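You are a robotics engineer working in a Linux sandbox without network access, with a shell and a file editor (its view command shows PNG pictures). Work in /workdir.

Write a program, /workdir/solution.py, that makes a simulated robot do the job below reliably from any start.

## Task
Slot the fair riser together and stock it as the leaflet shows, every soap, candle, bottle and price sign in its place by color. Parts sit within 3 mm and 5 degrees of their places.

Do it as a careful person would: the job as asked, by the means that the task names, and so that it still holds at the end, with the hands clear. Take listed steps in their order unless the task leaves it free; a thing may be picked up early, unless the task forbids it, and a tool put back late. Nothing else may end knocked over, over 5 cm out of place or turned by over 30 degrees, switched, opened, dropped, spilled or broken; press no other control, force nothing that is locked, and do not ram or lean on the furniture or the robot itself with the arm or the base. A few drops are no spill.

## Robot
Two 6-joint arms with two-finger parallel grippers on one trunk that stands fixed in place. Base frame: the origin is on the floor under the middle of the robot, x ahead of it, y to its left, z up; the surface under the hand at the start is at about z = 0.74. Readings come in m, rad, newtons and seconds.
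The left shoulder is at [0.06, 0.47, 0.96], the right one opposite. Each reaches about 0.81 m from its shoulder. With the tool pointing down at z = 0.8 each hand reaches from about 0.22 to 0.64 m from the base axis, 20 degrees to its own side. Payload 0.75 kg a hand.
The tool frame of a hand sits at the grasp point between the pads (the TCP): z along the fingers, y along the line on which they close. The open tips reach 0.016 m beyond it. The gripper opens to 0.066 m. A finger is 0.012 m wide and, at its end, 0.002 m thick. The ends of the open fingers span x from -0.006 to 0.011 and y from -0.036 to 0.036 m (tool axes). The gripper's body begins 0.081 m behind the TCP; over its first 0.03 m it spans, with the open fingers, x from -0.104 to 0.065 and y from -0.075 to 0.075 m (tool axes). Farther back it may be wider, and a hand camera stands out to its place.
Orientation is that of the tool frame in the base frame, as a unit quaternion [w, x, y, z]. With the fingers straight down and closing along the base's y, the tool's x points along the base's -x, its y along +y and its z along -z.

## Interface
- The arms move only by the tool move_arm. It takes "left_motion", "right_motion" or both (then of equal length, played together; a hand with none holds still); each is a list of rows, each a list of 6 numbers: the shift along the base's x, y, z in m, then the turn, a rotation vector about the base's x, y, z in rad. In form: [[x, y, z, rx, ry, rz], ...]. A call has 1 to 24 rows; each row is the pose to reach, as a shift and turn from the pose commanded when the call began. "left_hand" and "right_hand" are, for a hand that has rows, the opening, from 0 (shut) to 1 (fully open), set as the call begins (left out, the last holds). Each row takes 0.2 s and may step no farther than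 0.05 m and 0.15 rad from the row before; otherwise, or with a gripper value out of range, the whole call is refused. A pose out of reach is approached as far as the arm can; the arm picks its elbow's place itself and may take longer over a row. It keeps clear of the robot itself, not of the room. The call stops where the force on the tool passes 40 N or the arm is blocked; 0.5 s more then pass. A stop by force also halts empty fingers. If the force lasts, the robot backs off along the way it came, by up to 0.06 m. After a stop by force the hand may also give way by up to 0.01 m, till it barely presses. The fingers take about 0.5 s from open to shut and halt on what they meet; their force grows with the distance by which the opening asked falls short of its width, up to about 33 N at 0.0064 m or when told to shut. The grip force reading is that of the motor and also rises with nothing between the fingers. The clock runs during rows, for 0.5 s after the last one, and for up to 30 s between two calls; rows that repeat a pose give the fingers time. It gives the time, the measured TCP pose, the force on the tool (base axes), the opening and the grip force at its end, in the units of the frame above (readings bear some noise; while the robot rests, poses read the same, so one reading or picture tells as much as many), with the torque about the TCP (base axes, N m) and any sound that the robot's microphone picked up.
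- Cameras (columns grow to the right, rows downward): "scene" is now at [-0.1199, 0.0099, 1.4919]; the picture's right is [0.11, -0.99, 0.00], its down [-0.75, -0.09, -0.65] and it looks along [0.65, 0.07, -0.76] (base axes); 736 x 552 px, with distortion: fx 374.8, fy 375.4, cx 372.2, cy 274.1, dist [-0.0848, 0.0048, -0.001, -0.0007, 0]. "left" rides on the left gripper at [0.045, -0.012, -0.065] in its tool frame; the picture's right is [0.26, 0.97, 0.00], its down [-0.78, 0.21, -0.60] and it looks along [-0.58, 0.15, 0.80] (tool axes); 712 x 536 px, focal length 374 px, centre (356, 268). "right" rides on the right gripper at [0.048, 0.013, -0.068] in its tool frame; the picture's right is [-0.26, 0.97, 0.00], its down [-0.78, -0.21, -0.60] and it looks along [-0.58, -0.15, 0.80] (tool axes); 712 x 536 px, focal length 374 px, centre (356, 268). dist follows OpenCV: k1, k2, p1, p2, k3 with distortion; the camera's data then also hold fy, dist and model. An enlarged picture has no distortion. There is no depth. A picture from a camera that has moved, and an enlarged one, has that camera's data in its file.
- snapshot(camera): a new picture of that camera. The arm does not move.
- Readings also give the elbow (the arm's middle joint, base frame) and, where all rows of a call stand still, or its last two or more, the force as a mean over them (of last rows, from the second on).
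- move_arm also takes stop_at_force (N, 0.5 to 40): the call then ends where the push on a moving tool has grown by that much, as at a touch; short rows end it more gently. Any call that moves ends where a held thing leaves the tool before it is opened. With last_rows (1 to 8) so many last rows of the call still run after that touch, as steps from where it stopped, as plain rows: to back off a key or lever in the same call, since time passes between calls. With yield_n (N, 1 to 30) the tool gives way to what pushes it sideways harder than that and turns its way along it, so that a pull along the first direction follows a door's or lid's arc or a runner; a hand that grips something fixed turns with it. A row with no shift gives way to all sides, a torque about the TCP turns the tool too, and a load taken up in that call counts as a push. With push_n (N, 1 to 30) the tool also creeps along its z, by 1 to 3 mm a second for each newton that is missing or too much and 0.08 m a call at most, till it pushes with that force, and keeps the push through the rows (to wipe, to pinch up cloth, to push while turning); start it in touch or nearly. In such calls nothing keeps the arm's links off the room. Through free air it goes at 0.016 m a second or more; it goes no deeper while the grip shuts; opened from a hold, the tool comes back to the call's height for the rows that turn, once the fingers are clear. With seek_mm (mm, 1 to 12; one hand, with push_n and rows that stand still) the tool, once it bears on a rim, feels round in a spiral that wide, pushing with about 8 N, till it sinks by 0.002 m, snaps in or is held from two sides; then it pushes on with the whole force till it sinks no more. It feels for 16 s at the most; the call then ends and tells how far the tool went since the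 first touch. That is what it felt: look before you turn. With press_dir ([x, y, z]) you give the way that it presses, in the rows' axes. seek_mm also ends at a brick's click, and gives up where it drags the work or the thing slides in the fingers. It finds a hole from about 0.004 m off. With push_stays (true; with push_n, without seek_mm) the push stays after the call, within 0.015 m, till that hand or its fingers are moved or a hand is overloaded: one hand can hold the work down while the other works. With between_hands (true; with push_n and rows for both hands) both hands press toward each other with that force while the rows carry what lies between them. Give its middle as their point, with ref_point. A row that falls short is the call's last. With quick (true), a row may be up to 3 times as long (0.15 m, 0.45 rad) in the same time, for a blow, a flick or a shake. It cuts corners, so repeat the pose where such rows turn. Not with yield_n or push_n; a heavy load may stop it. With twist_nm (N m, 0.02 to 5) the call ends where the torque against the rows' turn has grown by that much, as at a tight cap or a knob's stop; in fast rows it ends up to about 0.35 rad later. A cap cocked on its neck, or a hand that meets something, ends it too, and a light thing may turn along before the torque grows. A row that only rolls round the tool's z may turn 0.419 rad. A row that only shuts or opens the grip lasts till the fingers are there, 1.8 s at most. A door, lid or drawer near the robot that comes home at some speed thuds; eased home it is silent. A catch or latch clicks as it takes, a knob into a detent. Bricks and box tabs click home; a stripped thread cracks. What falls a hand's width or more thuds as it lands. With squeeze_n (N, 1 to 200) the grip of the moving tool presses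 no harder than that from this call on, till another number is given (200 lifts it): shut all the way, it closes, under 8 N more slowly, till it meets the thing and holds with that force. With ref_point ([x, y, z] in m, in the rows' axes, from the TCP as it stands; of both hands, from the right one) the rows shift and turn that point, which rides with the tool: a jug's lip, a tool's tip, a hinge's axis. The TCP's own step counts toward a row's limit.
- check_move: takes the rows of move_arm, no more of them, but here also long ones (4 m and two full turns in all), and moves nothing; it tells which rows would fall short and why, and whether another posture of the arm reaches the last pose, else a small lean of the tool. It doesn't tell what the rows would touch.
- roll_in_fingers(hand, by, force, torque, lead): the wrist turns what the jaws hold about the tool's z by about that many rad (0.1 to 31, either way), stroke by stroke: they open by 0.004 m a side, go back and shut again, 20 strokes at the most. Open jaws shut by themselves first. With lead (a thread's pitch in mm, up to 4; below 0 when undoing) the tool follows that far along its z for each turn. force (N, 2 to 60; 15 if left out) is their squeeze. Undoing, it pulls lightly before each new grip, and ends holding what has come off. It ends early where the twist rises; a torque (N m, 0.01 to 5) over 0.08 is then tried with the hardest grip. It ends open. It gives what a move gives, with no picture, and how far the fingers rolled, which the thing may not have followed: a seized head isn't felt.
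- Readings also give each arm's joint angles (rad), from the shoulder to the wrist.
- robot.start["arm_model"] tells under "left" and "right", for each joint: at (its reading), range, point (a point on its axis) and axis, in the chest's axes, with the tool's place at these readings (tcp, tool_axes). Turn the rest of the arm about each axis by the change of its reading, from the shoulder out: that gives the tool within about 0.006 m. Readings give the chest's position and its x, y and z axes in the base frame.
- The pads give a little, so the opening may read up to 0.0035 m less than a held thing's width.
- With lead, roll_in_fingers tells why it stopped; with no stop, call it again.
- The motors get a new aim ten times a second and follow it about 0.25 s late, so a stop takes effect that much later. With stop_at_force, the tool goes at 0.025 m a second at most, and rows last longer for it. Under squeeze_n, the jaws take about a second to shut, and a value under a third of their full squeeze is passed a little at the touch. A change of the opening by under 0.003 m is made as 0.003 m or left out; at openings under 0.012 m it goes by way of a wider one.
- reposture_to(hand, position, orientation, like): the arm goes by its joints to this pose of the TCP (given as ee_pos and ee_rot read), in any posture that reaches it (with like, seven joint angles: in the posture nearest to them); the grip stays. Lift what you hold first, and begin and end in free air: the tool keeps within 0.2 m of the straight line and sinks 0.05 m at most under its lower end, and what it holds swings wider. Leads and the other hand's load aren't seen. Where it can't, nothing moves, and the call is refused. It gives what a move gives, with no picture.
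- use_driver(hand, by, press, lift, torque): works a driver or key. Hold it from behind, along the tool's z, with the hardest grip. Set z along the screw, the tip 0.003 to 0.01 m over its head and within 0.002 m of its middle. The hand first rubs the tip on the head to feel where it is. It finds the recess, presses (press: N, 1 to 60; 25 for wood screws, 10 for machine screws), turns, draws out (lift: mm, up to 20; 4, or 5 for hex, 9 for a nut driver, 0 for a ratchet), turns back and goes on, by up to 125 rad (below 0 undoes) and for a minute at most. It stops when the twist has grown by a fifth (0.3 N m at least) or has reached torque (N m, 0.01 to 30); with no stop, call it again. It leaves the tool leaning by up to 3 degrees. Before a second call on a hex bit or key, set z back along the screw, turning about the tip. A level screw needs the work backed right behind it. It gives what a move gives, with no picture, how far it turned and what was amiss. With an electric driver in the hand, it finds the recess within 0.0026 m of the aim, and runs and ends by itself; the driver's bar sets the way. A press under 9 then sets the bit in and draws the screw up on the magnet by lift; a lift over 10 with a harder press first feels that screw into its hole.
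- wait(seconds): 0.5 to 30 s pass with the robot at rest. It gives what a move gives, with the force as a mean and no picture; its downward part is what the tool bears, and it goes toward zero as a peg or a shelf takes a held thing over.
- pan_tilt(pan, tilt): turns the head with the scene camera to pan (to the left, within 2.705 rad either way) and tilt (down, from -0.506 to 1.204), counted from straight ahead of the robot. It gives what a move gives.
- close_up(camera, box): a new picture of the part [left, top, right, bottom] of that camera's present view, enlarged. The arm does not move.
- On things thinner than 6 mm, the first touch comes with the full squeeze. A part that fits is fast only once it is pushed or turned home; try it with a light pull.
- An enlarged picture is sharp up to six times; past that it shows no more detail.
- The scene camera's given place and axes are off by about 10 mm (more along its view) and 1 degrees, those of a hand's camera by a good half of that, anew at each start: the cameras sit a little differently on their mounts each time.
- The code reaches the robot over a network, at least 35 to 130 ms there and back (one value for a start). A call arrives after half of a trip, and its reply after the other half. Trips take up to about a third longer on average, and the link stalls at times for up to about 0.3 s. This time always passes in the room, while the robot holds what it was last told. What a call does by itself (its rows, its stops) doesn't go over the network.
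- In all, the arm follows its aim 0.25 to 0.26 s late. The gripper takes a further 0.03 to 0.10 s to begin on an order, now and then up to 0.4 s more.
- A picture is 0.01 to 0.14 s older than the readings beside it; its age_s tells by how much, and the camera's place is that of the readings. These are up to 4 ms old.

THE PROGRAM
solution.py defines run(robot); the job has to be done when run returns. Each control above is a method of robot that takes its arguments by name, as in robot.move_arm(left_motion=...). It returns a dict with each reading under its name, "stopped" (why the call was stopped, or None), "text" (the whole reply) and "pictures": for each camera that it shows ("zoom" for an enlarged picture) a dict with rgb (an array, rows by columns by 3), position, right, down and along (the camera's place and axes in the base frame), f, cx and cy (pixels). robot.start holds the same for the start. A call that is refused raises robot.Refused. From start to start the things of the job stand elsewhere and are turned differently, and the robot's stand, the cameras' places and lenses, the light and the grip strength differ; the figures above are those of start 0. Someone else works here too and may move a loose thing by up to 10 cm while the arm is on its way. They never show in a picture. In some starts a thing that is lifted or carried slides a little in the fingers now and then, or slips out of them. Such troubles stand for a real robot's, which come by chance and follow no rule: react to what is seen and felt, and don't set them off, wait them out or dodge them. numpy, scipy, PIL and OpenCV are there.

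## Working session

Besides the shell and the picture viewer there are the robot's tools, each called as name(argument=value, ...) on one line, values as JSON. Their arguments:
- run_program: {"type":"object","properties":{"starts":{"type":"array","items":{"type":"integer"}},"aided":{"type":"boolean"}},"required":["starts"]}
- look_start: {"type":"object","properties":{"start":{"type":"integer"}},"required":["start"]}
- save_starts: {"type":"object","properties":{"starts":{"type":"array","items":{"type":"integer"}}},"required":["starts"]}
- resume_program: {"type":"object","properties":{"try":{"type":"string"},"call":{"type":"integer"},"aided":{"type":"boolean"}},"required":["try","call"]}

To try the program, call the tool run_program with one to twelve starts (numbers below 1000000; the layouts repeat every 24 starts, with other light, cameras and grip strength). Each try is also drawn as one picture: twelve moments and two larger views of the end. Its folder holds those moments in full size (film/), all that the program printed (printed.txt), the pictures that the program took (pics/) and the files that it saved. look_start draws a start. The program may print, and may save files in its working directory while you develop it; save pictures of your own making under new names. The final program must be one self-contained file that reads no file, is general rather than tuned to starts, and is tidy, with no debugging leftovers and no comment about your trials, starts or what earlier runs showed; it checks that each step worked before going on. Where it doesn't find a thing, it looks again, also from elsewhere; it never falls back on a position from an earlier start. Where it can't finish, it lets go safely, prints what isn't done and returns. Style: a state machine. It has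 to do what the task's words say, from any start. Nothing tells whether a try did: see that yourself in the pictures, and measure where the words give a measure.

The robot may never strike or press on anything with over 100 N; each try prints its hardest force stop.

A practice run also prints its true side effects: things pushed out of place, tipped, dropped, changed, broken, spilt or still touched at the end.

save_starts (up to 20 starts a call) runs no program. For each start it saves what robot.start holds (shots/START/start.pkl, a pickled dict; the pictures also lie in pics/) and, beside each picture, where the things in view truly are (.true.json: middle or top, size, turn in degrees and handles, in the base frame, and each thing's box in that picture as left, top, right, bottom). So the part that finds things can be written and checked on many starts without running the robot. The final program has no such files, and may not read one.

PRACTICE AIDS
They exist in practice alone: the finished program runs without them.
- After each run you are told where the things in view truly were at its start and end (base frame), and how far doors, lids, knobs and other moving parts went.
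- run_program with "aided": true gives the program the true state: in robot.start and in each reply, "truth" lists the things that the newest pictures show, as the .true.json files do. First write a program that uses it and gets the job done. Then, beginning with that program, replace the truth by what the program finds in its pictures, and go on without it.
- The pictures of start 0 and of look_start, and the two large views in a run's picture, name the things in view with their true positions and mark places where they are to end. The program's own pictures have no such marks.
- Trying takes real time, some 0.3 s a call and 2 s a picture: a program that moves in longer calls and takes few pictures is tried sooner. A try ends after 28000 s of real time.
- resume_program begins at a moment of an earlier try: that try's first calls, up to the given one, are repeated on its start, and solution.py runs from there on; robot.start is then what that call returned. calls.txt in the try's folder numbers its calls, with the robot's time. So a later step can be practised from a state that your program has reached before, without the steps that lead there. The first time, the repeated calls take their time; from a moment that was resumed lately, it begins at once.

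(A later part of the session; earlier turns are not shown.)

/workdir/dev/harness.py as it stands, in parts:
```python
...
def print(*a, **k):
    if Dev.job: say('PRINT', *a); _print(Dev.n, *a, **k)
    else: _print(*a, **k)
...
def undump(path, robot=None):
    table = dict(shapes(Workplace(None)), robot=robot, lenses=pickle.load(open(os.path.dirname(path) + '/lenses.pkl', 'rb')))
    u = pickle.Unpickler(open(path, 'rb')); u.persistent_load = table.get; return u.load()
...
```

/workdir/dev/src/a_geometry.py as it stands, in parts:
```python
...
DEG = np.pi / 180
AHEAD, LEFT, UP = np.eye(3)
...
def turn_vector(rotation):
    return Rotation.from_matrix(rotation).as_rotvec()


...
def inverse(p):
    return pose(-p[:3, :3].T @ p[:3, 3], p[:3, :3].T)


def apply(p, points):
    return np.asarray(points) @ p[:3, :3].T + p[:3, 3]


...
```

```bash
cd /workdir/dev; grep -B4 -A7 "INSERT soap shelf" ../runs/020_start5/log.txt | grep "nudge\|to seat\|INSERT" | sed 's/ cpu.*//; s/  */ /g' | cut -c1-110 | head -60; grep "APPROACH\|pick" ../runs/020_start5/log.txt | grep APPROACH | head -8 | cut -c1-150
```

```text
[ 138 202] INSERT soap shelf left 
[ 139 204] nudge -8.9 (0.3 -1.8 -3.5 |-0.4 -0.2 -0.0) F [2.7, -3.2, 13.9]
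[ 141 204] to seat (0.1 -2.1 12.2 |-0.1 -0.2 -0.1) misfit 2.14
[ 144 205] to seat (-1.5 -2.4 22.6 |0.0 0.0 -0.0) misfit 2.44
[ 161 228] INSERT soap shelf left 
[ 162 230] nudge -8.2 (0.9 -1.0 -6.5 |-0.2 -0.1 -0.1) F [0.9, -0.4, 3.7]
[ 163 231] nudge -8.2 (0.2 -0.1 -2.3 |-0.2 -0.2 0.1) F [1.1, 0.1, 16.8]
[ 165 231] to seat (0.5 -1.3 6.3 |-2.4 -0.1 0.0) misfit 1.40
[ 168 235] to seat (-0.1 -0.9 22.1 |-2.2 0.3 -0.0) misfit 1.05
[ 178 246] to seat (0.3 -0.1 17.2 |0.0 -0.2 -0.0) misfit 0.36
[ 178 246] INSERT soap shelf left 
[ 179 248] nudge -9.6 (-0.5 -0.3 -8.8 |-0.3 -0.1 0.1) F [0.8, -0.4, 5.5]
[ 180 250] nudge -9.6 (1.1 -1.5 -2.5 |-0.3 -0.2 0.1) F [-1.0, 1.1, 18.5]
[ 182 250] to seat (0.4 -2.5 6.3 |-2.3 -0.3 0.1) misfit 2.68
[ 185 251] to seat (-0.9 -2.5 21.8 |-2.4 0.2 0.1) misfit 2.62
[ 199 269] INSERT soap shelf left 
[ 200 271] nudge -9.5 (0.6 -0.6 -9.4 |-0.3 -0.1 -0.1) F [1.4, -0.8, 5.9]
[ 201 272] nudge -9.5 (0.2 -0.8 -2.0 |-0.2 -0.2 -0.0) F [-5.5, 3.5, 19.4]
[ 203 272] to seat (0.8 -1.4 6.2 |-2.4 -0.2 0.0) misfit 1.52
[ 206 273] to seat (1.5 -1.9 22.0 |-2.3 -0.1 -0.2) misfit 2.02
[ 218 288] to seat (-0.8 0.8 15.4 |0.1 0.1 0.0) misfit 0.90
[ 218 288] INSERT soap shelf left 
[ 219 290] nudge -8.7 (0.9 -1.3 -7.4 |-0.3 -0.2 -0.1) F [1.6, -0.8, 3.4]
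[ 220 291] nudge -8.7 (0.2 -0.9 -1.9 |-0.0 -0.2 -0.0) F [-2.1, 2.8, 16.0]
[ 222 291] to seat (0.1 -0.7 6.3 |-2.4 -0.2 -0.1) misfit 0.82
[ 225 292] to seat (-0.4 -0.4 22.6 |-2.3 0.0 -0.2) misfit 0.97
[ 239 310] INSERT soap shelf left 
[ 240 312] nudge -8.7 (0.7 -1.0 -7.8 |-0.1 0.1 0.1) F [-0.9, 1.2, 3.7]
[ 241 313] nudge -8.7 (0.4 -0.7 -1.6 |-0.3 -0.1 0.1) F [-0.9, -0.1, 18.1]
[ 243 313] to seat (-0.7 -2.2 6.3 |-2.3 -0.3 -0.1) misfit 2.38
[ 246 315] to seat (-0.4 -1.6 20.4 |-2.0 0.2 -0.4) misfit 1.67
[ 256 326] to seat (-0.1 0.2 14.4 |0.1 0.1 -0.0) misfit 0.16
[ 256 326] INSERT soap shelf left 
[ 257 327] nudge -8.2 (0.7 -1.2 -6.3 |-0.3 -0.3 -0.2) F [1.0, -0.4, 5.5]
[ 258 329] nudge -8.2 (0.3 -0.4 -1.7 |-0.1 0.1 0.1) F [-0.2, 0.4, 17.3]
[ 260 329] to seat (0.6 -1.1 6.2 |-2.4 -0.1 -0.1) misfit 1.26
[ 263 330] to seat (-0.2 -0.9 21.2 |-2.2 0.1 -0.2) misfit 0.98
[ 283 359] INSERT soap shelf left 
[ 284 361] nudge -7.8 (0.1 -1.1 -7.1 |-0.3 -0.1 -0.1) F [1.7, -1.7, 3.3]
[ 285 362] nudge -7.8 (0.4 0.1 -1.0 |-0.0 -0.2 -0.0) F [-1.9, 2.4, 15.5]
[ 287 362] to seat (0.5 -0.1 6.2 |-2.5 -0.0 0.2) misfit 1.00
[ 305 389] INSERT soap shelf left 
[ 306 391] nudge -7.7 (0.4 -1.2 -4.6 |-0.2 0.0 -0.0) F [1.1, -1.1, 4.5]
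[ 307 392] nudge -7.7 (0.1 -0.3 -2.3 |-0.2 0.0 -0.0) F [-0.2, 1.0, 14.1]
[ 309 392] to seat (0.4 -0.9 6.6 |-2.7 -0.1 -0.2) misfit 1.07
[ 312 396] to seat (-0.9 0.2 20.9 |-2.3 0.4 -0.3) misfit 1.67
[ 329 422] INSERT soap shelf left 
[ 330 423] nudge -8.7 (0.4 -0.5 -3.0 |-0.2 -0.2 0.0) F [2.5, -3.4, 14.1]
[ 332 423] to seat (0.7 -0.1 12.2 |0.1 -0.1 -0.1) misfit 0.95
[ 335 428] to seat (-1.1 0.5 21.8 |0.3 0.3 -0.1) misfit 1.28
[ 352 458] INSERT soap shelf left 
[ 353 459] nudge -9.0 (0.4 -0.7 -4.0 |-0.1 -0.1 0.0) F [2.6, -2.5, 12.2]
[ 354 460] nudge -9.0 (1.1 -1.0 -0.3 |-0.2 -0.3 -0.1) F [-3.9, 3.1, 24.5]
[ 356 460] to seat (1.0 -2.2 11.8 |0.1 -0.1 -0.1) misfit 2.20
[ 359 465] to seat (0.2 -2.6 21.5 |0.3 0.3 -0.4) misfit 2.59
[ 370 478] to seat (-0.4 -0.1 15.1 |-0.0 -0.1 0.0) misfit 0.43
[ 370 478] INSERT soap shelf left 
[ 371 480] nudge -8.6 (-0.2 0.1 -7.8 |0.0 0.1 0.0) F [0.8, -0.7, 3.3]
[ 372 481] nudge -8.6 (0.5 -0.2 -1.3 |-0.2 -0.1 -0.2) F [-0.2, -0.3, 18.2]
[ 374 481] to seat (-0.3 -0.2 6.3 |2.6 -0.3 0.0) misfit 0.34
[  22    29] APPROACH left side right at [ 45.   0. 100.] z [ 0.5   0.   -0.87] y [ 0. -1.  0.] cpu 10
[  31    48] APPROACH left side left at [111.   0. 150.] z [ 0. -1.  0.] y [-1.  0.  0.] cpu 10
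[  74   109] APPROACH right side right at [45.  0. 80.] z [ 0.71  0.   -0.71] y [ 0. -1.  0.] cpu 12
[ 110   160] APPROACH soap shelf left at [ 0.  0. 10.] z [ 0.  0. -1.] y [0. 1. 0.] cpu 15
[ 566   685] APPROACH candle shelf left at [30.  0. 10.] z [ 0.  0. -1.] y [0. 1. 0.] cpu 83
[ 608   736] APPROACH bottle shelf left at [-85.   0.  10.] z [ 0.  0. -1.] y [0. 1. 0.] cpu 87
[ 651   794] APPROACH header right at [ 0.  0. 57.] z [ 0.5   0.   -0.87] y [0. 1. 0.] cpu 90
[ 659   810] APPROACH header left at [40.  0. 57.] z [-0.87  0.   -0.5 ] y [0. 1. 0.] cpu 90
```

```bash
cd /workdir/dev; cat > t6.py <<'E'
from dv import *
run=sys.argv[1]
for f in sorted(glob.glob('/workdir/runs/%s/s*_insert.pkl'%run)):
    job,_,n,_=undump(f); w=job.workplace; t=job.thing
    if sys.argv[2] not in t.name: continue
    B=inverse(w.base.pose); tops=[apply(B@s.pose,t.seat[:3,3]-UP*0.003+UP*t.depth*(0.5 if 'shelf' not in t.name else 1))*1e3 for s in w.sides]
    feet=apply(B@t.pose,t.shape.feet)*1e3; feet=feet[np.argsort(-feet[:,1])]
    print(n,'lean',np.array([turn_vector((B@s.pose)[:3,:3])[0]/DEG for s in w.sides]),'spacing %.1f'%(tops[0][1]-tops[1][1]),'L',(feet[0]-tops[0])[:2],'R',(feet[1]-tops[1])[:2])
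E
python t6.py 020_start5 shelf | awk 'NR%2==1'; echo; python t6.py 020_start6 shelf | awk 'NR%2==1'; echo;  python t6.py 020_start1 header; echo; python t6.py 020_start11 header;  python t6.py 020_start3 header
```

```text
138 lean [-0.02  0.07] spacing 272.2 L [ 0.28 -1.36] R [ 0.08 -1.15]
178 lean [-0.04  0.03] spacing 272.5 L [ 0.31 -0.42] R [0.14 0.1 ]
218 lean [0.2  0.21] spacing 272.8 L [-0.93  0.44] R [-0.72  1.24]
256 lean [-0.07 -0.93] spacing 271.8 L [-0.13  0.13] R [-0.18 -0.09]
305 lean [ 0.02 -0.89] spacing 271.9 L [0.38 0.28] R [-0.19  0.23]
352 lean [ 0.23 -0.91] spacing 271.4 L [ 0.1  -0.17] R [ 0.21 -0.75]
391 lean [ 0.37 -0.79] spacing 271.1 L [0.05 2.37] R [-0.18  1.44]
411 lean [ 0.61 -0.86] spacing 271.0 L [-0.05  1.25] R [-0.3  0.2]
453 lean [-0.03  0.13] spacing 272.0 L [-0.   -0.01] R [-0.03 -0.01]
500 lean [0.15 0.15] spacing 272.2 L [-1.45  0.22] R [-1.83  0.37]
531 lean [0.58 0.04] spacing 271.6 L [-0.37  1.01] R [-0.65  0.61]
591 lean [0.02 0.13] spacing 272.2 L [ 0.3  -0.24] R [ 0.45 -0.02]

165 lean [0.1  0.16] spacing 271.9 L [ 1.33 -2.17] R [ 1.03 -2.29]
215 lean [0.85 1.35] spacing 272.3 L [-0.46  0.21] R [-0.95  0.5 ]
260 lean [1.06 0.37] spacing 271.2 L [ 1.25 -1.39] R [ 0.36 -2.18]
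301 lean [ 0.8 -0.7] spacing 271.2 L [-0.55 -1.05] R [-0.98 -1.89]
353 lean [0.59 0.25] spacing 271.5 L [ 0.11 -0.17] R [-0.32 -0.66]
403 lean [0.63 0.17] spacing 271.5 L [0.03 0.05] R [ 0.46 -0.46]
491 lean [0.06 0.2 ] spacing 272.2 L [ 2.05 -5.  ] R [ 1.91 -4.8 ]
539 lean [-0.04  0.41] spacing 272.1 L [ 0.15 -0.04] R [0.42 0.09]

283 lean [-0.04 -0.09] spacing 271.0 L [0.19 0.27] R [-0.07 -0.74]
306 lean [-0.04 -0.06] spacing 271.1 L [-0.44 -0.01] R [-0.61 -0.94]
318 lean [-0.03  0.  ] spacing 271.2 L [-0.08 -0.06] R [-0.28 -0.88]
337 lean [0.02 0.03] spacing 271.0 L [0.03 1.03] R [-0.58  0.05]
352 lean [0.02 0.03] spacing 271.1 L [-0.74  1.16] R [-0.76  0.22]
368 lean [0.   0.04] spacing 271.2 L [-0.68 -0.51] R [-0.4  -1.33]
380 lean [0.05 0.07] spacing 271.2 L [0.32 1.22] R [0.73 0.38]
405 lean [0.04 0.09] spacing 271.2 L [0.19 0.15] R [ 0.4  -0.65]

252 lean [-0.08  0.1 ] spacing 272.0 L [0.39 0.17] R [0.31 0.2 ]
268 lean [0.05 0.08] spacing 271.5 L [-0.33  0.33] R [-0.02 -0.21]
287 lean [0.06 0.09] spacing 271.4 L [-0.32  0.36] R [ 0.09 -0.24]
306 lean [0.11 0.06] spacing 271.3 L [-0.51  0.39] R [-0.62 -0.31]
326 lean [0.16 0.21] spacing 271.6 L [0.31 0.23] R [ 0.39 -0.16]
348 lean [0.24 0.21] spacing 271.5 L [ 1.37 -0.04] R [ 1.14 -0.59]
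272 lean [-0.01 -0.1 ] spacing 272.1 L [0.08 0.07] R [-0.33  0.12]
297 lean [-0.07 -0.16] spacing 272.1 L [-0.41  0.08] R [-0.09  0.19]
312 lean [-0.09 -0.19] spacing 272.2 L [-0.37  0.58] R [-0.11  0.73]
325 lean [-0.13 -0.18] spacing 272.3 L [0.1  0.41] R [-0.44  0.71]
349 lean [-0.02 -0.24] spacing 271.8 L [ 2.98 -1.07] R [ 2.5  -1.28]
374 lean [-0.01 -0.25] spacing 271.8 L [-1.72  2.51] R [-0.93  2.29]
```

```bash
cd /workdir/dev; wc -l src/*.py; cat src/a_geometry.py src/b_kinematics.py
```

```text
    88 src/a_geometry.py
    76 src/b_kinematics.py
   244 src/c_shapes.py
   223 src/d_parts.py
   225 src/e_vision.py
   208 src/f_finder.py
   237 src/g_arm.py
   217 src/h_workplace.py
   333 src/i_planning.py
   384 src/j_job.py
  2235 total
"""Slots the fair riser together and stocks it as the leaflet shows."""
import itertools
from collections import Counter
from functools import cache, cached_property, partial

import cv2
import numpy as np
from scipy.sparse.csgraph import shortest_path
from scipy.spatial import ConvexHull
from scipy.spatial.distance import cdist
from scipy.spatial.transform import Rotation

MM = 0.001
DEG = np.pi / 180
AHEAD, LEFT, UP = np.eye(3)


# ---------------------------------------------------------------- poses

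def unit(v):
    v = np.asarray(v, float)
    return v / np.linalg.norm(v)


def turn(vector):
    return cv2.Rodrigues(np.asarray(vector, float).reshape(3, 1))[0]


def turn_vector(rotation):
    return Rotation.from_matrix(rotation).as_rotvec()


def nearest_rotation(matrix):
    u, _, vt = np.linalg.svd(matrix)
    return u @ vt


def pose(position=(0, 0, 0), rotation=None):
    result = np.eye(4)
    result[:3, 3] = position
    if rotation is not None:
        result[:3, :3] = rotation
    return result


def place(x=0, y=0, z=0, yaw=0):
    """A pose from millimetres and degrees."""
    return pose(np.array([x, y, z]) * MM, turn(UP * yaw * DEG))


def frame(position, z_axis, y_axis):
    z = unit(z_axis)
    y = unit(y_axis - z * (z @ y_axis))
    return pose(position, np.array([np.cross(y, z), y, z]).T)


def inverse(p):
    return pose(-p[:3, :3].T @ p[:3, 3], p[:3, :3].T)


def apply(p, points):
    return np.asarray(points) @ p[:3, :3].T + p[:3, 3]


def shifted(p, shift):
    return pose(p[:3, 3] + shift, p[:3, :3])


def twist(change, pivot):
    """The motion that shifts `pivot` by change[:3] and turns about it by change[3:]."""
    rotation = turn(change[3:])
    return pose(pivot + change[:3] - rotation @ pivot, rotation)


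def difference(a, b):
    """The shift and turn that lead from pose a to pose b."""
    return np.r_[b[:3, 3] - a[:3, 3], turn_vector(b[:3, :3] @ a[:3, :3].T)]


def between(a, b, share):
    return twist(difference(a, b) * share, a[:3, 3]) @ a


def align(a, b):
    """The least rotation that takes direction a to direction b."""
    axis = np.cross(a, b)
    sine = np.linalg.norm(axis)
    return turn(axis / max(sine, 1e-9) * np.arctan2(sine, a @ b))


# ---------------------------------------------------------------- arm kinematics

MIRROR = {"left": -1.0, "right": 1.0}
SHOULDER = {"left": np.array([0.06, 0.47, 0.96]), "right": np.array([0.06, -0.47, 0.96])}
UPPER_ARM, ELBOW_SET, FOREARM, HAND = np.hypot(0.3, 0.06), np.arctan2(0.06, 0.3), 0.3, 0.1997
JOINT_LOW = np.array([-0.9, -1.2, 0.45, -2.3, 0.16, -2.98])
JOINT_HIGH = np.array([1.9, 1.17, 2.9, 2.3, 2.12, 2.98])


def about(axis, angle):
    """Rotation matrices about the x, y or z axis, for any array of angles."""
    angle = np.asarray(angle, float)
    i, j = (axis + 1) % 3, (axis + 2) % 3
    result = np.zeros(angle.shape + (3, 3))
    result[..., axis, axis] = 1
    result[..., i, i] = result[..., j, j] = np.cos(angle)
    result[..., j, i] = np.sin(angle)
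    result[..., i, j] = -np.sin(angle)
    return result


def chain(side, q):
    """Tool pose, joint places and joint axes for joint angles of shape (..., 6)."""
    s = MIRROR[side]
    waist = about(2, s * q[..., 0])
    fore = waist @ about(1, q[..., 1] + q[..., 2] - np.pi / 2)
    roll = fore @ about(0, s * q[..., 3])
    pitch = roll @ about(1, q[..., 4])
    elbow = SHOULDER[side] + UPPER_ARM * (waist @ about(1, q[..., 1] + ELBOW_SET))[..., 2]
    wrist = elbow + FOREARM * fore[..., 0]
    tool = np.zeros(q.shape[:-1] + (4, 4))
    tool[..., :3, :3] = pitch @ about(0, s * q[..., 5]) @ about(1, np.pi / 2)
    tool[..., :3, 3] = wrist + HAND * pitch[..., 0]
    tool[..., 3, 3] = 1
    shoulder = SHOULDER[side] + 0 * elbow
    places = np.stack([shoulder, shoulder, elbow, wrist, wrist, wrist], -2)
    axes = np.stack([s * waist[..., 2], waist[..., 1], waist[..., 1],
                     s * fore[..., 0], roll[..., 1], s * pitch[..., 0]], -2)
    return tool, places, axes


def forward(side, q):
    return chain(side, q)[0]


def solve_joints(side, tool):
    """Joint angles for tool poses of shape (..., 4, 4); beyond reach the elbow is straight."""
    s = MIRROR[side]
    d = tool[..., :3, 3] - HAND * tool[..., :3, 2] - SHOULDER[side]
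    heading = np.arctan2(d[..., 1], d[..., 0])
    bend = np.arccos(np.clip(((d * d).sum(-1) - UPPER_ARM ** 2 - FOREARM ** 2)
                             / (2 * UPPER_ARM * FOREARM), -1, 1))
    lean = (np.arctan2(np.hypot(d[..., 0], d[..., 1]), d[..., 2])
            - np.arctan2(FOREARM * np.sin(bend), UPPER_ARM + FOREARM * np.cos(bend)))
    fore = about(2, heading) @ about(1, lean + bend - np.pi / 2)
    m = fore.swapaxes(-1, -2) @ tool[..., :3, :3] @ about(1, -np.pi / 2)
    return np.stack([s * heading, lean - ELBOW_SET, bend + ELBOW_SET, s * np.arctan2(m[..., 1, 0], -m[..., 2, 0]),
                     np.arccos(np.clip(m[..., 0, 0], -1, 1)), s * np.arctan2(m[..., 0, 1], m[..., 0, 2])], -1)


def strain(q):
    """A cost that grows toward the joints' limits and is infinite beyond them."""
    room = np.minimum(q - JOINT_LOW, JOINT_HIGH - q)
    return np.where((room > 0).all(-1), 3 * np.exp(-room.clip(0) / 0.13).sum(-1) + q ** 2 @ (0, 0, 0, 0.08, 0, 0.04), np.inf)


def joint_drag(side, q):
    """How far the soft joints sag under gravity, and half the play that friction gives them."""
    tool, places, axes = chain(side, q)
    ends = np.array([places[3]] * 3 + [tool[:3, 3]] * 3)
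    lever = (np.cross(ends - places, -UP) * axes).sum(1)
    sag = lever * [0, 0.042, 0.03, 0.04, 0.012, 0]
    play = np.array([0.0023, 0, 0.006, 0.0016, 0.0033, 0.0025]) + abs(lever) * [0, 0.028, 0, 0.01, 0.006, 0]
    return sag, play
```

```bash
cd /workdir/dev; cat src/c_shapes.py src/d_parts.py
```

```text
# ---------------------------------------------------------------- shapes

SHARP, OUTLINE, INNER = range(3)


def corners(x0, x1, y0, y1, z0, z1):
    return np.array(list(itertools.product((x0, x1), (y0, y1), (z0, z1))), float)


class Solid:
    """A convex body, given by its corners in millimetres."""

    def __init__(self, points):
        self.corners = np.asarray(points, float) * MM
        self.hull = ConvexHull(self.corners)
        self.planes = np.unique(self.hull.equations.round(7), axis=0)
        self.low, self.high = self.corners.min(0), self.corners.max(0)

    def distance(self, points):
        return (self.planes[:, :3] @ points.T + self.planes[:, 3:]).max(0)

    def crossed(self, eye, rays):
        """Which of the segments from `eye` to `eye + rays` pass through the body."""
        speed = self.planes[:, :3] @ rays.T
        when = -(self.planes[:, :3] @ eye + self.planes[:, 3])[:, None] / np.where(speed == 0, 1e-12, speed)
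        return np.where(speed < 0, when, 0).max(0) < np.where(speed >= 0, when, 1).min(0)

    def grid(self, spacing):
        """Points all over the faces, about `spacing` apart."""
        points = []
        for triangle in self.corners[self.hull.simplices]:
            n = int(2 * np.ptp(triangle, axis=0).max() / spacing) + 1
            i, j = np.triu_indices(n + 1)
            points.append(np.c_[i, j - i, n - j] / n @ triangle)
        points = np.vstack(points)
        points = points[np.argsort(-np.linalg.norm(points - self.corners.mean(0), axis=1), kind="stable")]
        size = self.high - self.low
        return points[np.unique(np.rint((points - self.low) / size * np.ceil(size / spacing)), axis=0, return_index=True)[1]]

    def sprinkle(self, count):
        """Random points on the faces, with their normals."""
        random, triangles = np.random.default_rng(count), self.corners[self.hull.simplices]
        areas = np.linalg.norm(np.cross(*(triangles[:, 1:] - triangles[:, :1]).swapaxes(0, 1)), axis=1)
        chosen = random.choice(len(areas), count, p=areas / areas.sum())
        return np.einsum("ni,nij->nj", random.dirichlet((1, 1, 1), count), triangles[chosen]), self.hull.equations[chosen, :3]


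class Shape:
    """What is known of a kind of thing: its edges, paint, solids and grips. Built in millimetres."""

    EDGE_STEP = 1.2

    def __init__(self):
        self.solids = []
        self.edges = np.zeros((0, 5, 3))
        self.edge_kind = np.zeros(0, int)
        self.edge_trust = np.zeros(0)
        self.skin = {}
        self.symmetries = np.eye(4)[None]
        self.pinches = []
        self.feet = np.zeros((1, 3))
        self.lettering = None
        self.stands_alone = self.bears_things = False

    def add_edge(self, points, tangents, n1, n2, kind, trust=1.0, lift=0):
        """Edge samples: place, tangent, the two faces' normals and a probe just off the body."""
        probe = points + 1.2 * (n1 + n2) + lift * UP
        rows = np.stack(np.broadcast_arrays(points * MM, tangents, n1, n2, probe * MM), 1)
        self.edges = np.concatenate([self.edges, rows])
        self.edge_kind = np.r_[self.edge_kind, [kind] * len(rows)]
        self.edge_trust = np.r_[self.edge_trust, [trust] * len(rows)]

    def line(self, a, b, n1, n2, chamfer=0):
        a, b = np.array(a, float), np.array(b, float)
        length = np.linalg.norm(b - a)
        count = max(1, int((length - 2 * chamfer - 1) / self.EDGE_STEP))
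        along = (b - a) / length
        points = (a + b) / 2 + np.outer((np.arange(count) - (count - 1) / 2) * self.EDGE_STEP, along)
        trust = min(1, np.sqrt(30 / length))
        if not chamfer:
            return self.add_edge(points, along, n1, n2, SHARP, trust)
        bevel = unit(n1 + n2)
        self.add_edge(points - chamfer * n2, along, n1, bevel, OUTLINE, trust)
        self.add_edge(points - chamfer * n1, along, bevel, n2, OUTLINE, trust)
        self.add_edge(points - chamfer / 2 * (n1 + n2), along, n1, n2, INNER, trust / 4)

    def ring(self, x, y, z, radius, slopes, kind=SHARP, lift=0):
        """A level circle; slopes are the faces' normals, in degrees above the outward direction."""
        angle = np.linspace(0, 2 * np.pi, int(2 * np.pi * radius / self.EDGE_STEP), endpoint=False)
        out = np.c_[np.cos(angle), np.sin(angle), 0 * angle]
        n1, n2 = (out * np.cos(s * DEG) + UP * np.sin(s * DEG) for s in slopes)
        self.add_edge([x, y, z] + radius * out, np.cross(UP, out), n1, n2, kind, lift=lift)

    def rim(self, x0, x1, y0, y1, z, hollow=True):
        """The rim of an oblong hole, or the outline of a flat patch."""
        ends = np.array([(x0, y0, z), (x1, y0, z), (x1, y1, z), (x0, y1, z)], float)
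        for a, b in zip(ends, np.roll(ends, -1, 0)):
            self.line(a, b, UP, np.cross(UP, unit(b - a)) if hollow else UP)

    def solid(self, *bounds):
        self.solids.append(Solid(corners(*bounds)))

    def block(self, *bounds, chamfer=0):
        self.solid(*bounds)
        ends, axes = np.reshape(bounds, (3, 2)), np.eye(3)
        for i, j, k in ((0, 1, 2), (1, 2, 0), (2, 0, 1)):
            for s, t in itertools.product((0, 1), repeat=2):
                base = axes[j] * ends[j, s] + axes[k] * ends[k, t]
                self.line(base + axes[i] * ends[i, 0], base + axes[i] * ends[i, 1],
                          axes[j] * (2 * s - 1), axes[k] * (2 * t - 1), chamfer)

    def plate(self, thickness, top, bottom, chamfer=0.6):
        """An upright plate in the xz plane; top and bottom are steps: x, z, x, z, ..., x."""
        def steps(profile):
            return [np.array([profile[i + 2 * k], 0, profile[i + 1]], float)
                    for i in range(0, len(profile) - 1, 2) for k in (0, 1)]
        outline = steps(top) + steps(bottom)[::-1]
        half = LEFT * thickness / 2
        for a, b, c in zip(outline, outline[1:] + outline[:1], outline[2:] + outline[:2]):
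            out, out_next = np.cross(unit(b - a), LEFT), np.cross(unit(c - b), LEFT)
            for sign in (-1, 1):
                self.line(a + sign * half, b + sign * half, sign * LEFT, out, chamfer)
            if out_next @ (b - a) > 0:
                self.line(b - half, b + half, out, out_next, chamfer)
        breaks = sorted(set(top[::2] + bottom[::2]))
        for x0, x1 in zip(breaks, breaks[1:]):
            z0, z1 = (p[1::2][np.searchsorted(p[::2], (x0 + x1) / 2) - 1] for p in (bottom, top))
            self.solid(x0, x1, -thickness / 2, thickness / 2, z0, z1)

    def lathe(self, profile):
        """A round body from (radius, z, whether a line shows there), listed from the foot up."""
        slopes = [np.arctan2(r0 - r1, z1 - z0) for (r0, z0, _), (r1, z1, _) in zip(profile, profile[1:])]
        for i, ((r0, z0, _), (r1, z1, lined)) in enumerate(zip(profile, profile[1:])):
            if i + 1 < len(slopes):
                self.ring(0, 0, z1, r1, np.array(slopes[i:i + 2]) / DEG, SHARP if lined else OUTLINE)
            if z1 - z0 > 2:
                share = np.linspace(0, 1, int((z1 - z0) / self.EDGE_STEP) + 2)[1:-1, None]
                for angle in np.arange(0, 360, 7.5) * DEG:
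                    a, b = (about(2, angle) @ [r, 0, z] for r, z in ((r0, z0), (r1, z1)))
                    n1, n2 = (about(2, angle + d * DEG) @ [np.cos(slopes[i]), 0, np.sin(slopes[i])]
                              for d in (-3.75, 3.75))
                    self.add_edge(a + share * (b - a), unit(b - a), n1, n2, OUTLINE)
        self.symmetries = np.array([place(yaw=yaw) for yaw in range(0, 360, 15)])

    def drum(self, *levels):
        """A round solid from (radius, z) pairs."""
        angles = (np.arange(12) + 0.5) * np.pi / 6
        self.solids.append(Solid([(r * np.cos(a), r * np.sin(a), z) for a in angles for r, z in levels]))

    def patch(self, paint, bounds, normal):
        """Paints a small flat area."""
        low, high = np.reshape(bounds, (3, 2)).T
        points = (low + np.random.default_rng(0).random((12, 3)) * (high - low)) * MM
        self.add_skin(paint, points, np.tile(normal, (12, 1)))

    def coat(self, paint, where=lambda x, y, z: x == x):
        """Paints the solids, or the part of them that `where` picks."""
        for solid in self.solids:
            points, normals = solid.sprinkle(int(300 * solid.hull.area / sum(s.hull.area for s in self.solids)))
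            points = points + 0.15 * (solid.corners.mean(0) - points) * (1 - abs(normals))
            picked = where(*(points / MM).T)
            self.add_skin(paint, points[picked], normals[picked])

    def add_skin(self, paint, points, normals):
        self.skin[paint] = np.concatenate([self.skin.get(paint, np.zeros((0, 2, 3))),
                                           np.stack([points, normals], 1)])

    def set_feet(self, x0, x1):
        """The two ends of what has to be in line with the seat."""
        self.feet = np.outer((x0, x1), AHEAD) * MM

    def pinch(self, places, axis, width, cost=0.0):
        """Places where the fingertips can close on the thing along an axis."""
        self.pinches += [(np.array(p) * MM, axis, width * MM, cost) for p in places]

    @cached_property
    def corners(self):
        return np.vstack([solid.corners for solid in self.solids])

    @cached_property
    def box(self):
        return corners(*np.c_[self.corners.min(0), self.corners.max(0)].ravel())

    @cached_property
    def centre(self):
        return np.average([s.corners.mean(0) for s in self.solids], 0, [s.hull.volume for s in self.solids])

    @cached_property
    def radius(self):
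        return np.linalg.norm(self.corners - self.centre, axis=1).max()

    @cached_property
    def probes(self):
        """Points on the surface, for checking its distance from other things."""
        return np.vstack([solid.grid(20 * MM) for solid in self.solids])


class Body:
    """A shape at a pose; `doubt` is the covariance of that pose about the shape's centre."""

    def __init__(self, name, shape, body_pose=None):
        self.name, self.shape, self.pose = name, shape, body_pose
        self.doubt = doubt(1, 0.5)

    @property
    def centre(self):
        return apply(self.pose, self.shape.centre)

    @property
    def box(self):
        return apply(self.pose, self.shape.box)

    def move_to(self, new_pose):
        both = np.kron(np.eye(2), new_pose[:3, :3] @ self.pose[:3, :3].T)
        self.pose, self.doubt = new_pose, both @ self.doubt @ both.T


def doubt(shift, tilt):
    """A pose covariance from spreads in millimetres and degrees, one for all axes or one each."""
    return np.diag(np.r_[np.ones(3) * shift * MM, np.ones(3) * tilt * DEG] ** 2 + 1e-12)


def clearance(points, margins, bodies, enough=0.02):
    """For each row of points, its least distance from the bodies beyond the points' margins."""
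    flat = np.ascontiguousarray(points.reshape(-1, 3).T)
    margins = np.broadcast_to(margins, points.shape[:-1]).ravel()
    gaps, reach = np.full(len(margins), enough), margins + enough
    lows, highs = flat - reach, flat + reach
    lowest, highest = lows.min(1, initial=9), highs.max(1, initial=-9)
    for body in bodies:
        box = body.box
        if (box.max(0) < lowest).any() or (box.min(0) > highest).any():
            continue
        near = np.nonzero(((lows < box.max(0)[:, None]) & (highs > box.min(0)[:, None])).all(0))[0]
        local = apply(inverse(body.pose), flat[:, near].T).T
        low, high = local - reach[near], local + reach[near]
        for solid in body.shape.solids if len(near) else ():
            close = ((low < solid.high[:, None]) & (high > solid.low[:, None])).all(0)
            if close.any():
                index = near[close]
                gaps[index] = np.minimum(gaps[index], solid.distance(local[:, close].T) - margins[index])
    return gaps.reshape(points.shape[:-1]).min(-1)


# ---------------------------------------------------------------- the kit and the workplace

TRAY_TOP = 0.749
POCKETS_X, POCKET_FLOOR, SIGN_X, SIGN_FLOOR = (-95, -31.8, 31.4), 7, 96, 3
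STEPS = {"soap": (-63, 42), "candle": (1, 78), "bottle": (65, 114)}
COLOURS = {"soap": ("pink", "green", "purple"), "candle": ("yellow", "red", "teal"),
           "bottle": ("blue", "white", "orange")}
SIGN_COLOURS = {"bottle": "blue", "candle": "yellow", "soap": "pink"}
RACK_SLOTS = [place(x, y) for x, y in ((-35, -190), (-35, -224), (-32, -260), (-32, -297))]
HOLDER_SLOTS = [place(x, -355, 2, -90) for x in (-187, -151, -115)]
HALF_TURNS = np.array([np.eye(4), place(yaw=180)])


def bench_shape():
    """The tray with its rack and sign holder, on the mat and the table."""
    shape = Shape()
    shape.block(-205, 134.5, -439.5, 439.5, -9, 0)
    shape.solid(-235, 570, -599, 602, -38, -9)
    shape.block(-201, -101.5, -383, -327, 0, 9.5)
    for x in (-85, 15):
        shape.block(x - 8, x + 8, -314, -175, 0, 20)
        shape.patch("walnut", (x - 6, x + 6, -220, -195, 20, 20), UP)
    shape.patch("walnut", (-195, -105, -382, -377, 10, 10), UP)
    shape.patch("mat", (150, 235, -120, 100, -9, -9), UP)
    shape.patch("mat", (-200, 130, 445, 465, -9, -9), UP)
    return shape


def room_shape():
    """The outlines of the table and the mat, and what stands round them: leaflet, cloth, door and walls."""
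    shape = Shape()
    shape.rim(-235, 570, -598.5, 602.5, -9, hollow=False)
    shape.rim(-214.8, 244.3, -129.6, 470, -8.5, hollow=False)
    shape.solids.append(Solid([(x, y, z) for x, z in ((170, -9), (370, -9), (255, 300), (285, 300))
                               for y in (142, 580)]))
    shape.solid(190, 450, -600, -390, -9, 15)
    shape.solid(-215, 700, -730, -668, -300, 1200)
    shape.solid(-160, 15, -670, -608, 240, 290)
    shape.solid(-900, 700, 645, 750, -300, 1200)
    shape.solid(-900, 700, 585, 650, 380, 800)
    shape.solid(570, 700, -730, 750, -300, 1200)
    return shape


def base_shape():
    shape = Shape()
    shape.block(-127.5, 127.5, -155, 155, 0, 14)
    shape.coat("cherry")
    for y in (-136, 136):
        shape.rim(-73.1, 68.1, y - 4.6, y + 4.6, 14)
        shape.patch("walnut", (-65, 60, y - 2, y + 2, 14, 14), UP)
    shape.lettering = (corners(-96, -78, -30, 30, 14, 14) * MM, UP)
    shape.bears_things = True
    return shape


def side_shape():
    top = [-125, 36, -114.6, 23, -107.4, 36]
    for x, z in STEPS.values():
        top += [x - 32, z, x - 12, z + 12, x + 12, z]
    shape = Shape()
    shape.plate(8, top + [97.3, 225, 107.4, 203, 114.6, 225, 125], [-125, 11, -72.5, 0, 67.5, 11, 125])
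    shape.coat("sage")
    shape.set_feet(-72.5, 67.5)
    shape.pinch([(1, 0, 70), (20, 0, 62), (-20, 0, 62), (45, 0, 100), (45, 0, 80), (65, 0, 105), (85, 0, 100),
                 (111, 0, 100), (111, 0, 70), (111, 0, 40), (111, 0, 140), (-45, 0, 30), (30, 0, 25)], LEFT, 8)
    shape.pinch([(111, 0, 128), (111, 0, 150)], AHEAD, 27.7, 1.5)
    shape.pinch([(-40, 0, 21), (-62, 0, 27)], UP, 54, 2)
    return shape


def shelf_shape(goods):
    shape = Shape()
    shape.block(-155, 155, -29, 29, 0, 12)
    for x in (-136, 136):
        shape.rim(x - 4.6, x + 4.6, -12.6, 12.6, 12)
    shape.rim(SIGN_X - 22, SIGN_X + 22, -3.1, 3.1, 12)
    for x, colour in zip(POCKETS_X, COLOURS[goods]):
        if goods == "soap":
            shape.rim(x - 24.1, x + 24.1, -11.1, 11.1, 12)
        else:
            shape.ring(x, 0, 12, 23.35 if goods == "candle" else 19.35, (90, 180))
        shape.ring(x, 0, POCKET_FLOOR + 0.25, 8.5, (90, 90), lift=6)
        shape.patch(colour, (x - 5, x + 5, -5, 5, POCKET_FLOOR, POCKET_FLOOR), UP)
    shape.pinch([(x, 0, z) for x in (0, -15, 15, -30, 30, -45, 45, -65, 65) for z in (10, 2)], LEFT, 58)
    shape.pinch([(x, 0, 10) for x in (-85, 85, -105, 105, -125, 125)], LEFT, 58)
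    shape.pinch([(x, y, 6) for x in (0, -63, 63) for y in (-20, 20)], UP, 12, 2)
    shape.set_feet(-136, 136)
    shape.stands_alone = shape.bears_things = True
    return shape


def board_shape(paint, height, notch):
    """The rail or the header: a long board with two notches below."""
    shape = Shape()
    shape.plate(6, [-155, height, 155], [-155, 0, -140.6, notch, -131.4, 0, 131.4, notch, 140.6, 0, 155])
    shape.coat(paint)
    shape.set_feet(-136, 136)
    along = (0, -20, 20, -40, 40, -70, 70)
    shape.pinch([(x, 0, z) for x in along for z in (height + 1, height - 7, 9)], LEFT, 6)
    shape.pinch([(x, 0, height / 2) for x in along], UP, height, 1)
    return shape


def rail_shape():
    shape = board_shape("coral", 26, 12.5)
    shape.symmetries = HALF_TURNS
    return shape


def header_shape():
    shape = board_shape("slate", 56, 20)
    shape.lettering = (corners(-75, 75, 3, 3, 20, 42) * MM, LEFT)
    return shape


def sign_shape(colour):
    shape = Shape()
    shape.plate(5, [-21, 40, 21], [-21, 0, 21], 0.7)
    shape.coat(colour)
    shape.set_feet(-21, 21)
    shape.pinch([(x, 0, z) for x in (0, -13, 13) for z in (32, 20, 8)], LEFT, 5)
    shape.pinch([(0, 0, 31), (0, 0, 22)], AHEAD, 42, 0.7)
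    shape.pinch([(0, 0, 20)], UP, 40, 0.7)
    shape.lettering = (corners(-12, 12, -2.5, -2.5, 16, 30) * MM, -LEFT)
    return shape


def soap_shape(colour):
    shape = Shape()
    shape.block(-23, 23, -10, 10, 0, 42, chamfer=1)
    shape.coat(colour, lambda x, y, z: abs(z - 21) > 7)
    shape.set_feet(-23, 23)
    upside_down = pose([0, 0, 0.042], about(0, np.pi))
    shape.symmetries = np.concatenate([HALF_TURNS, HALF_TURNS @ upside_down])
    shape.pinch([(0, 0, 21), (0, 0, 30), (-9, 0, 30), (9, 0, 30)], LEFT, 20)
    shape.pinch([(0, 0, 21), (0, 0, 30)], AHEAD, 46, 0.2)
    shape.pinch([(0, 0, 21)], UP, 42, 0.2)
    shape.stands_alone = True
    return shape


def candle_shape(colour):
    shape = Shape()
    shape.lathe([(0, 0, False), (21.2, 0, False), (22, 0.8, False), (22.1, 23.5, True), (22.1, 33.4, True),
                 (21.5, 34, False), (16, 34, True), (0, 34, False)])
    shape.drum((22.5, 0), (22.5, 34))
    shape.coat(colour, lambda x, y, z: (z < 21) | (np.hypot(x, y) < 13))
    shape.coat("tin", lambda x, y, z: (z > 33.9) & (np.hypot(x, y) > 16.5))
    shape.pinch([(0, 0, 17), (0, 0, 24)], LEFT, 44.4)
    shape.pinch([(0, 0, 17), (0, 10, 17)], UP, 34, 0.5)
    shape.stands_alone = True
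    return shape


def bottle_shape(colour):
    shape = Shape()
    shape.lathe([(0, 0, False), (16.5, 0, False), (18, 1.5, False), (18, 41.5, False), (16, 45.5, False),
                 (13, 48.5, False), (11.9, 52, True), (12.5, 61.6, True), (0, 61.6, False)])
    shape.drum((18.4, 0), (18.4, 42), (13, 49))
    shape.drum((12.3, 49), (12.7, 61.6))
    shape.coat(colour, lambda x, y, z: z < 47)
    shape.pinch([(0, 0, 33), (0, 0, 24), (0, 0, 11)], LEFT, 36)
    shape.stands_alone = True
    return shape


def hand_shape(side):
    """The gripper's body, its two cameras and the wrist, in the tool frame."""
    shape = Shape()
    shape.solid(-22, 22, -75, 75, -104, -81)
    shape.solid(-31, 31, -40, 40, -104, -81)
    shape.solid(-42, 14, -19, 19, -140, -104)
    shape.solid(-75, -40, -19, 19, -141, -120)
    shape.solid(-116, -68, -24, 24, -143, -102)
    shape.solid(31, 67, -17 + 12 * MIRROR[side], 17 + 12 * MIRROR[side], -102, -75)
    shape.drum((35, -200), (35, -140))
    return shape


def finger_shape(sign):
    """The finger on the tool's +y or -y side when shut, with the edges that the hand's camera sees."""
    shape = Shape()
    shape.solids.append(Solid([(x, sign * y, z) for z, x0, x1, y0, y1 in FINGER_SECTIONS
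                               for x in (x0, x1) for y in (y0, y1)]))
    tip, heel, back = (7.97, 0.47, 16), (-1.92, 0.26, 15.65), (8.04, 2.27, 16)
    for a, b in ((back, (14.4, 15.29, -15)), (heel, (-16.14, 4.14, -25)), (tip, heel), (tip, (13.9, 3.82, -15))):
        shape.line(np.multiply(a, (1, sign, 1)), np.multiply(b, (1, sign, 1)), AHEAD, -UP)
    return shape


def bare_shape(*bounds):
    shape = Shape()
    for each in bounds:
        shape.solid(*each)
    return shape


def hand_spheres(side):
    """Spheres that fill the hand: x, y, z, radius, and the share of the opening by which each moves along y."""
    rows = [(x, y, -92.5, 15, 0) for x in (-10, 10) for y in np.linspace(-62, 62, 7)]
    rows += [(x, y, -92.5, 15, 0) for x in (-19, 19) for y in (-27, 0, 27)]
    rows += [(x, y, -122, 24, 0) for x in (-98, -86) for y in (-7, 7)]
    rows += [(x, y + 12 * MIRROR[side], -88, 16, 0) for x in (43, 54) for y in (-4, 4)]
    rows += [(-14, 0, -122, 27, 0), (-55, 0, -130, 20, 0), (0, 0, -165, 40, 0), (0, 0, -200, 42, 0)]
    for z in (15, 10, 4, -4, -15, -27, -41, -56, -70):
        x0, x1, y0, y1 = (np.interp(z, FINGER_SECTIONS[:, 0], column) for column in FINGER_SECTIONS.T[1:])
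        r = (y1 - y0) / 2
        rows += [(x, sign * (y0 + r), z, r, sign / 2) for x in np.linspace(x0 + r, x1 - r, 3) for sign in (-1, 1)]
    return np.array(rows) * (MM, MM, MM, MM, 1)


FINGER_SECTIONS = np.array([(-81, -21, 21, 9, 28), (-50, -27, 27, 7, 28), (-35, -21, 20, 5.5, 24),
                            (-15, -13, 14.4, 3.6, 15.3), (16, -2, 8, 0.3, 2.3)])
HANDS = {side: hand_shape(side) for side in MIRROR}
HAND_SPHERES = {side: hand_spheres(side) for side in MIRROR}
FINGERS = {sign: finger_shape(sign) for sign in (-1, 1)}
FOREARM_SHAPE = bare_shape((-22, 22, -22, 22, -30, 200), (-45, 45, -45, 45, 180, 325), (-40, 40, -40, 40, -40, 70))
FOREARM_SPHERES = np.array([(60, 40), (100, 30), (135, 30), (170, 30), (220, 55), (290, 55)]) * MM
UPPER_ARM_SHAPE = bare_shape((-70, 25, -30, 30, -60, 310))
DECK_SHAPE = bare_shape((-300, 180, -610, 610, 500, 832))
```

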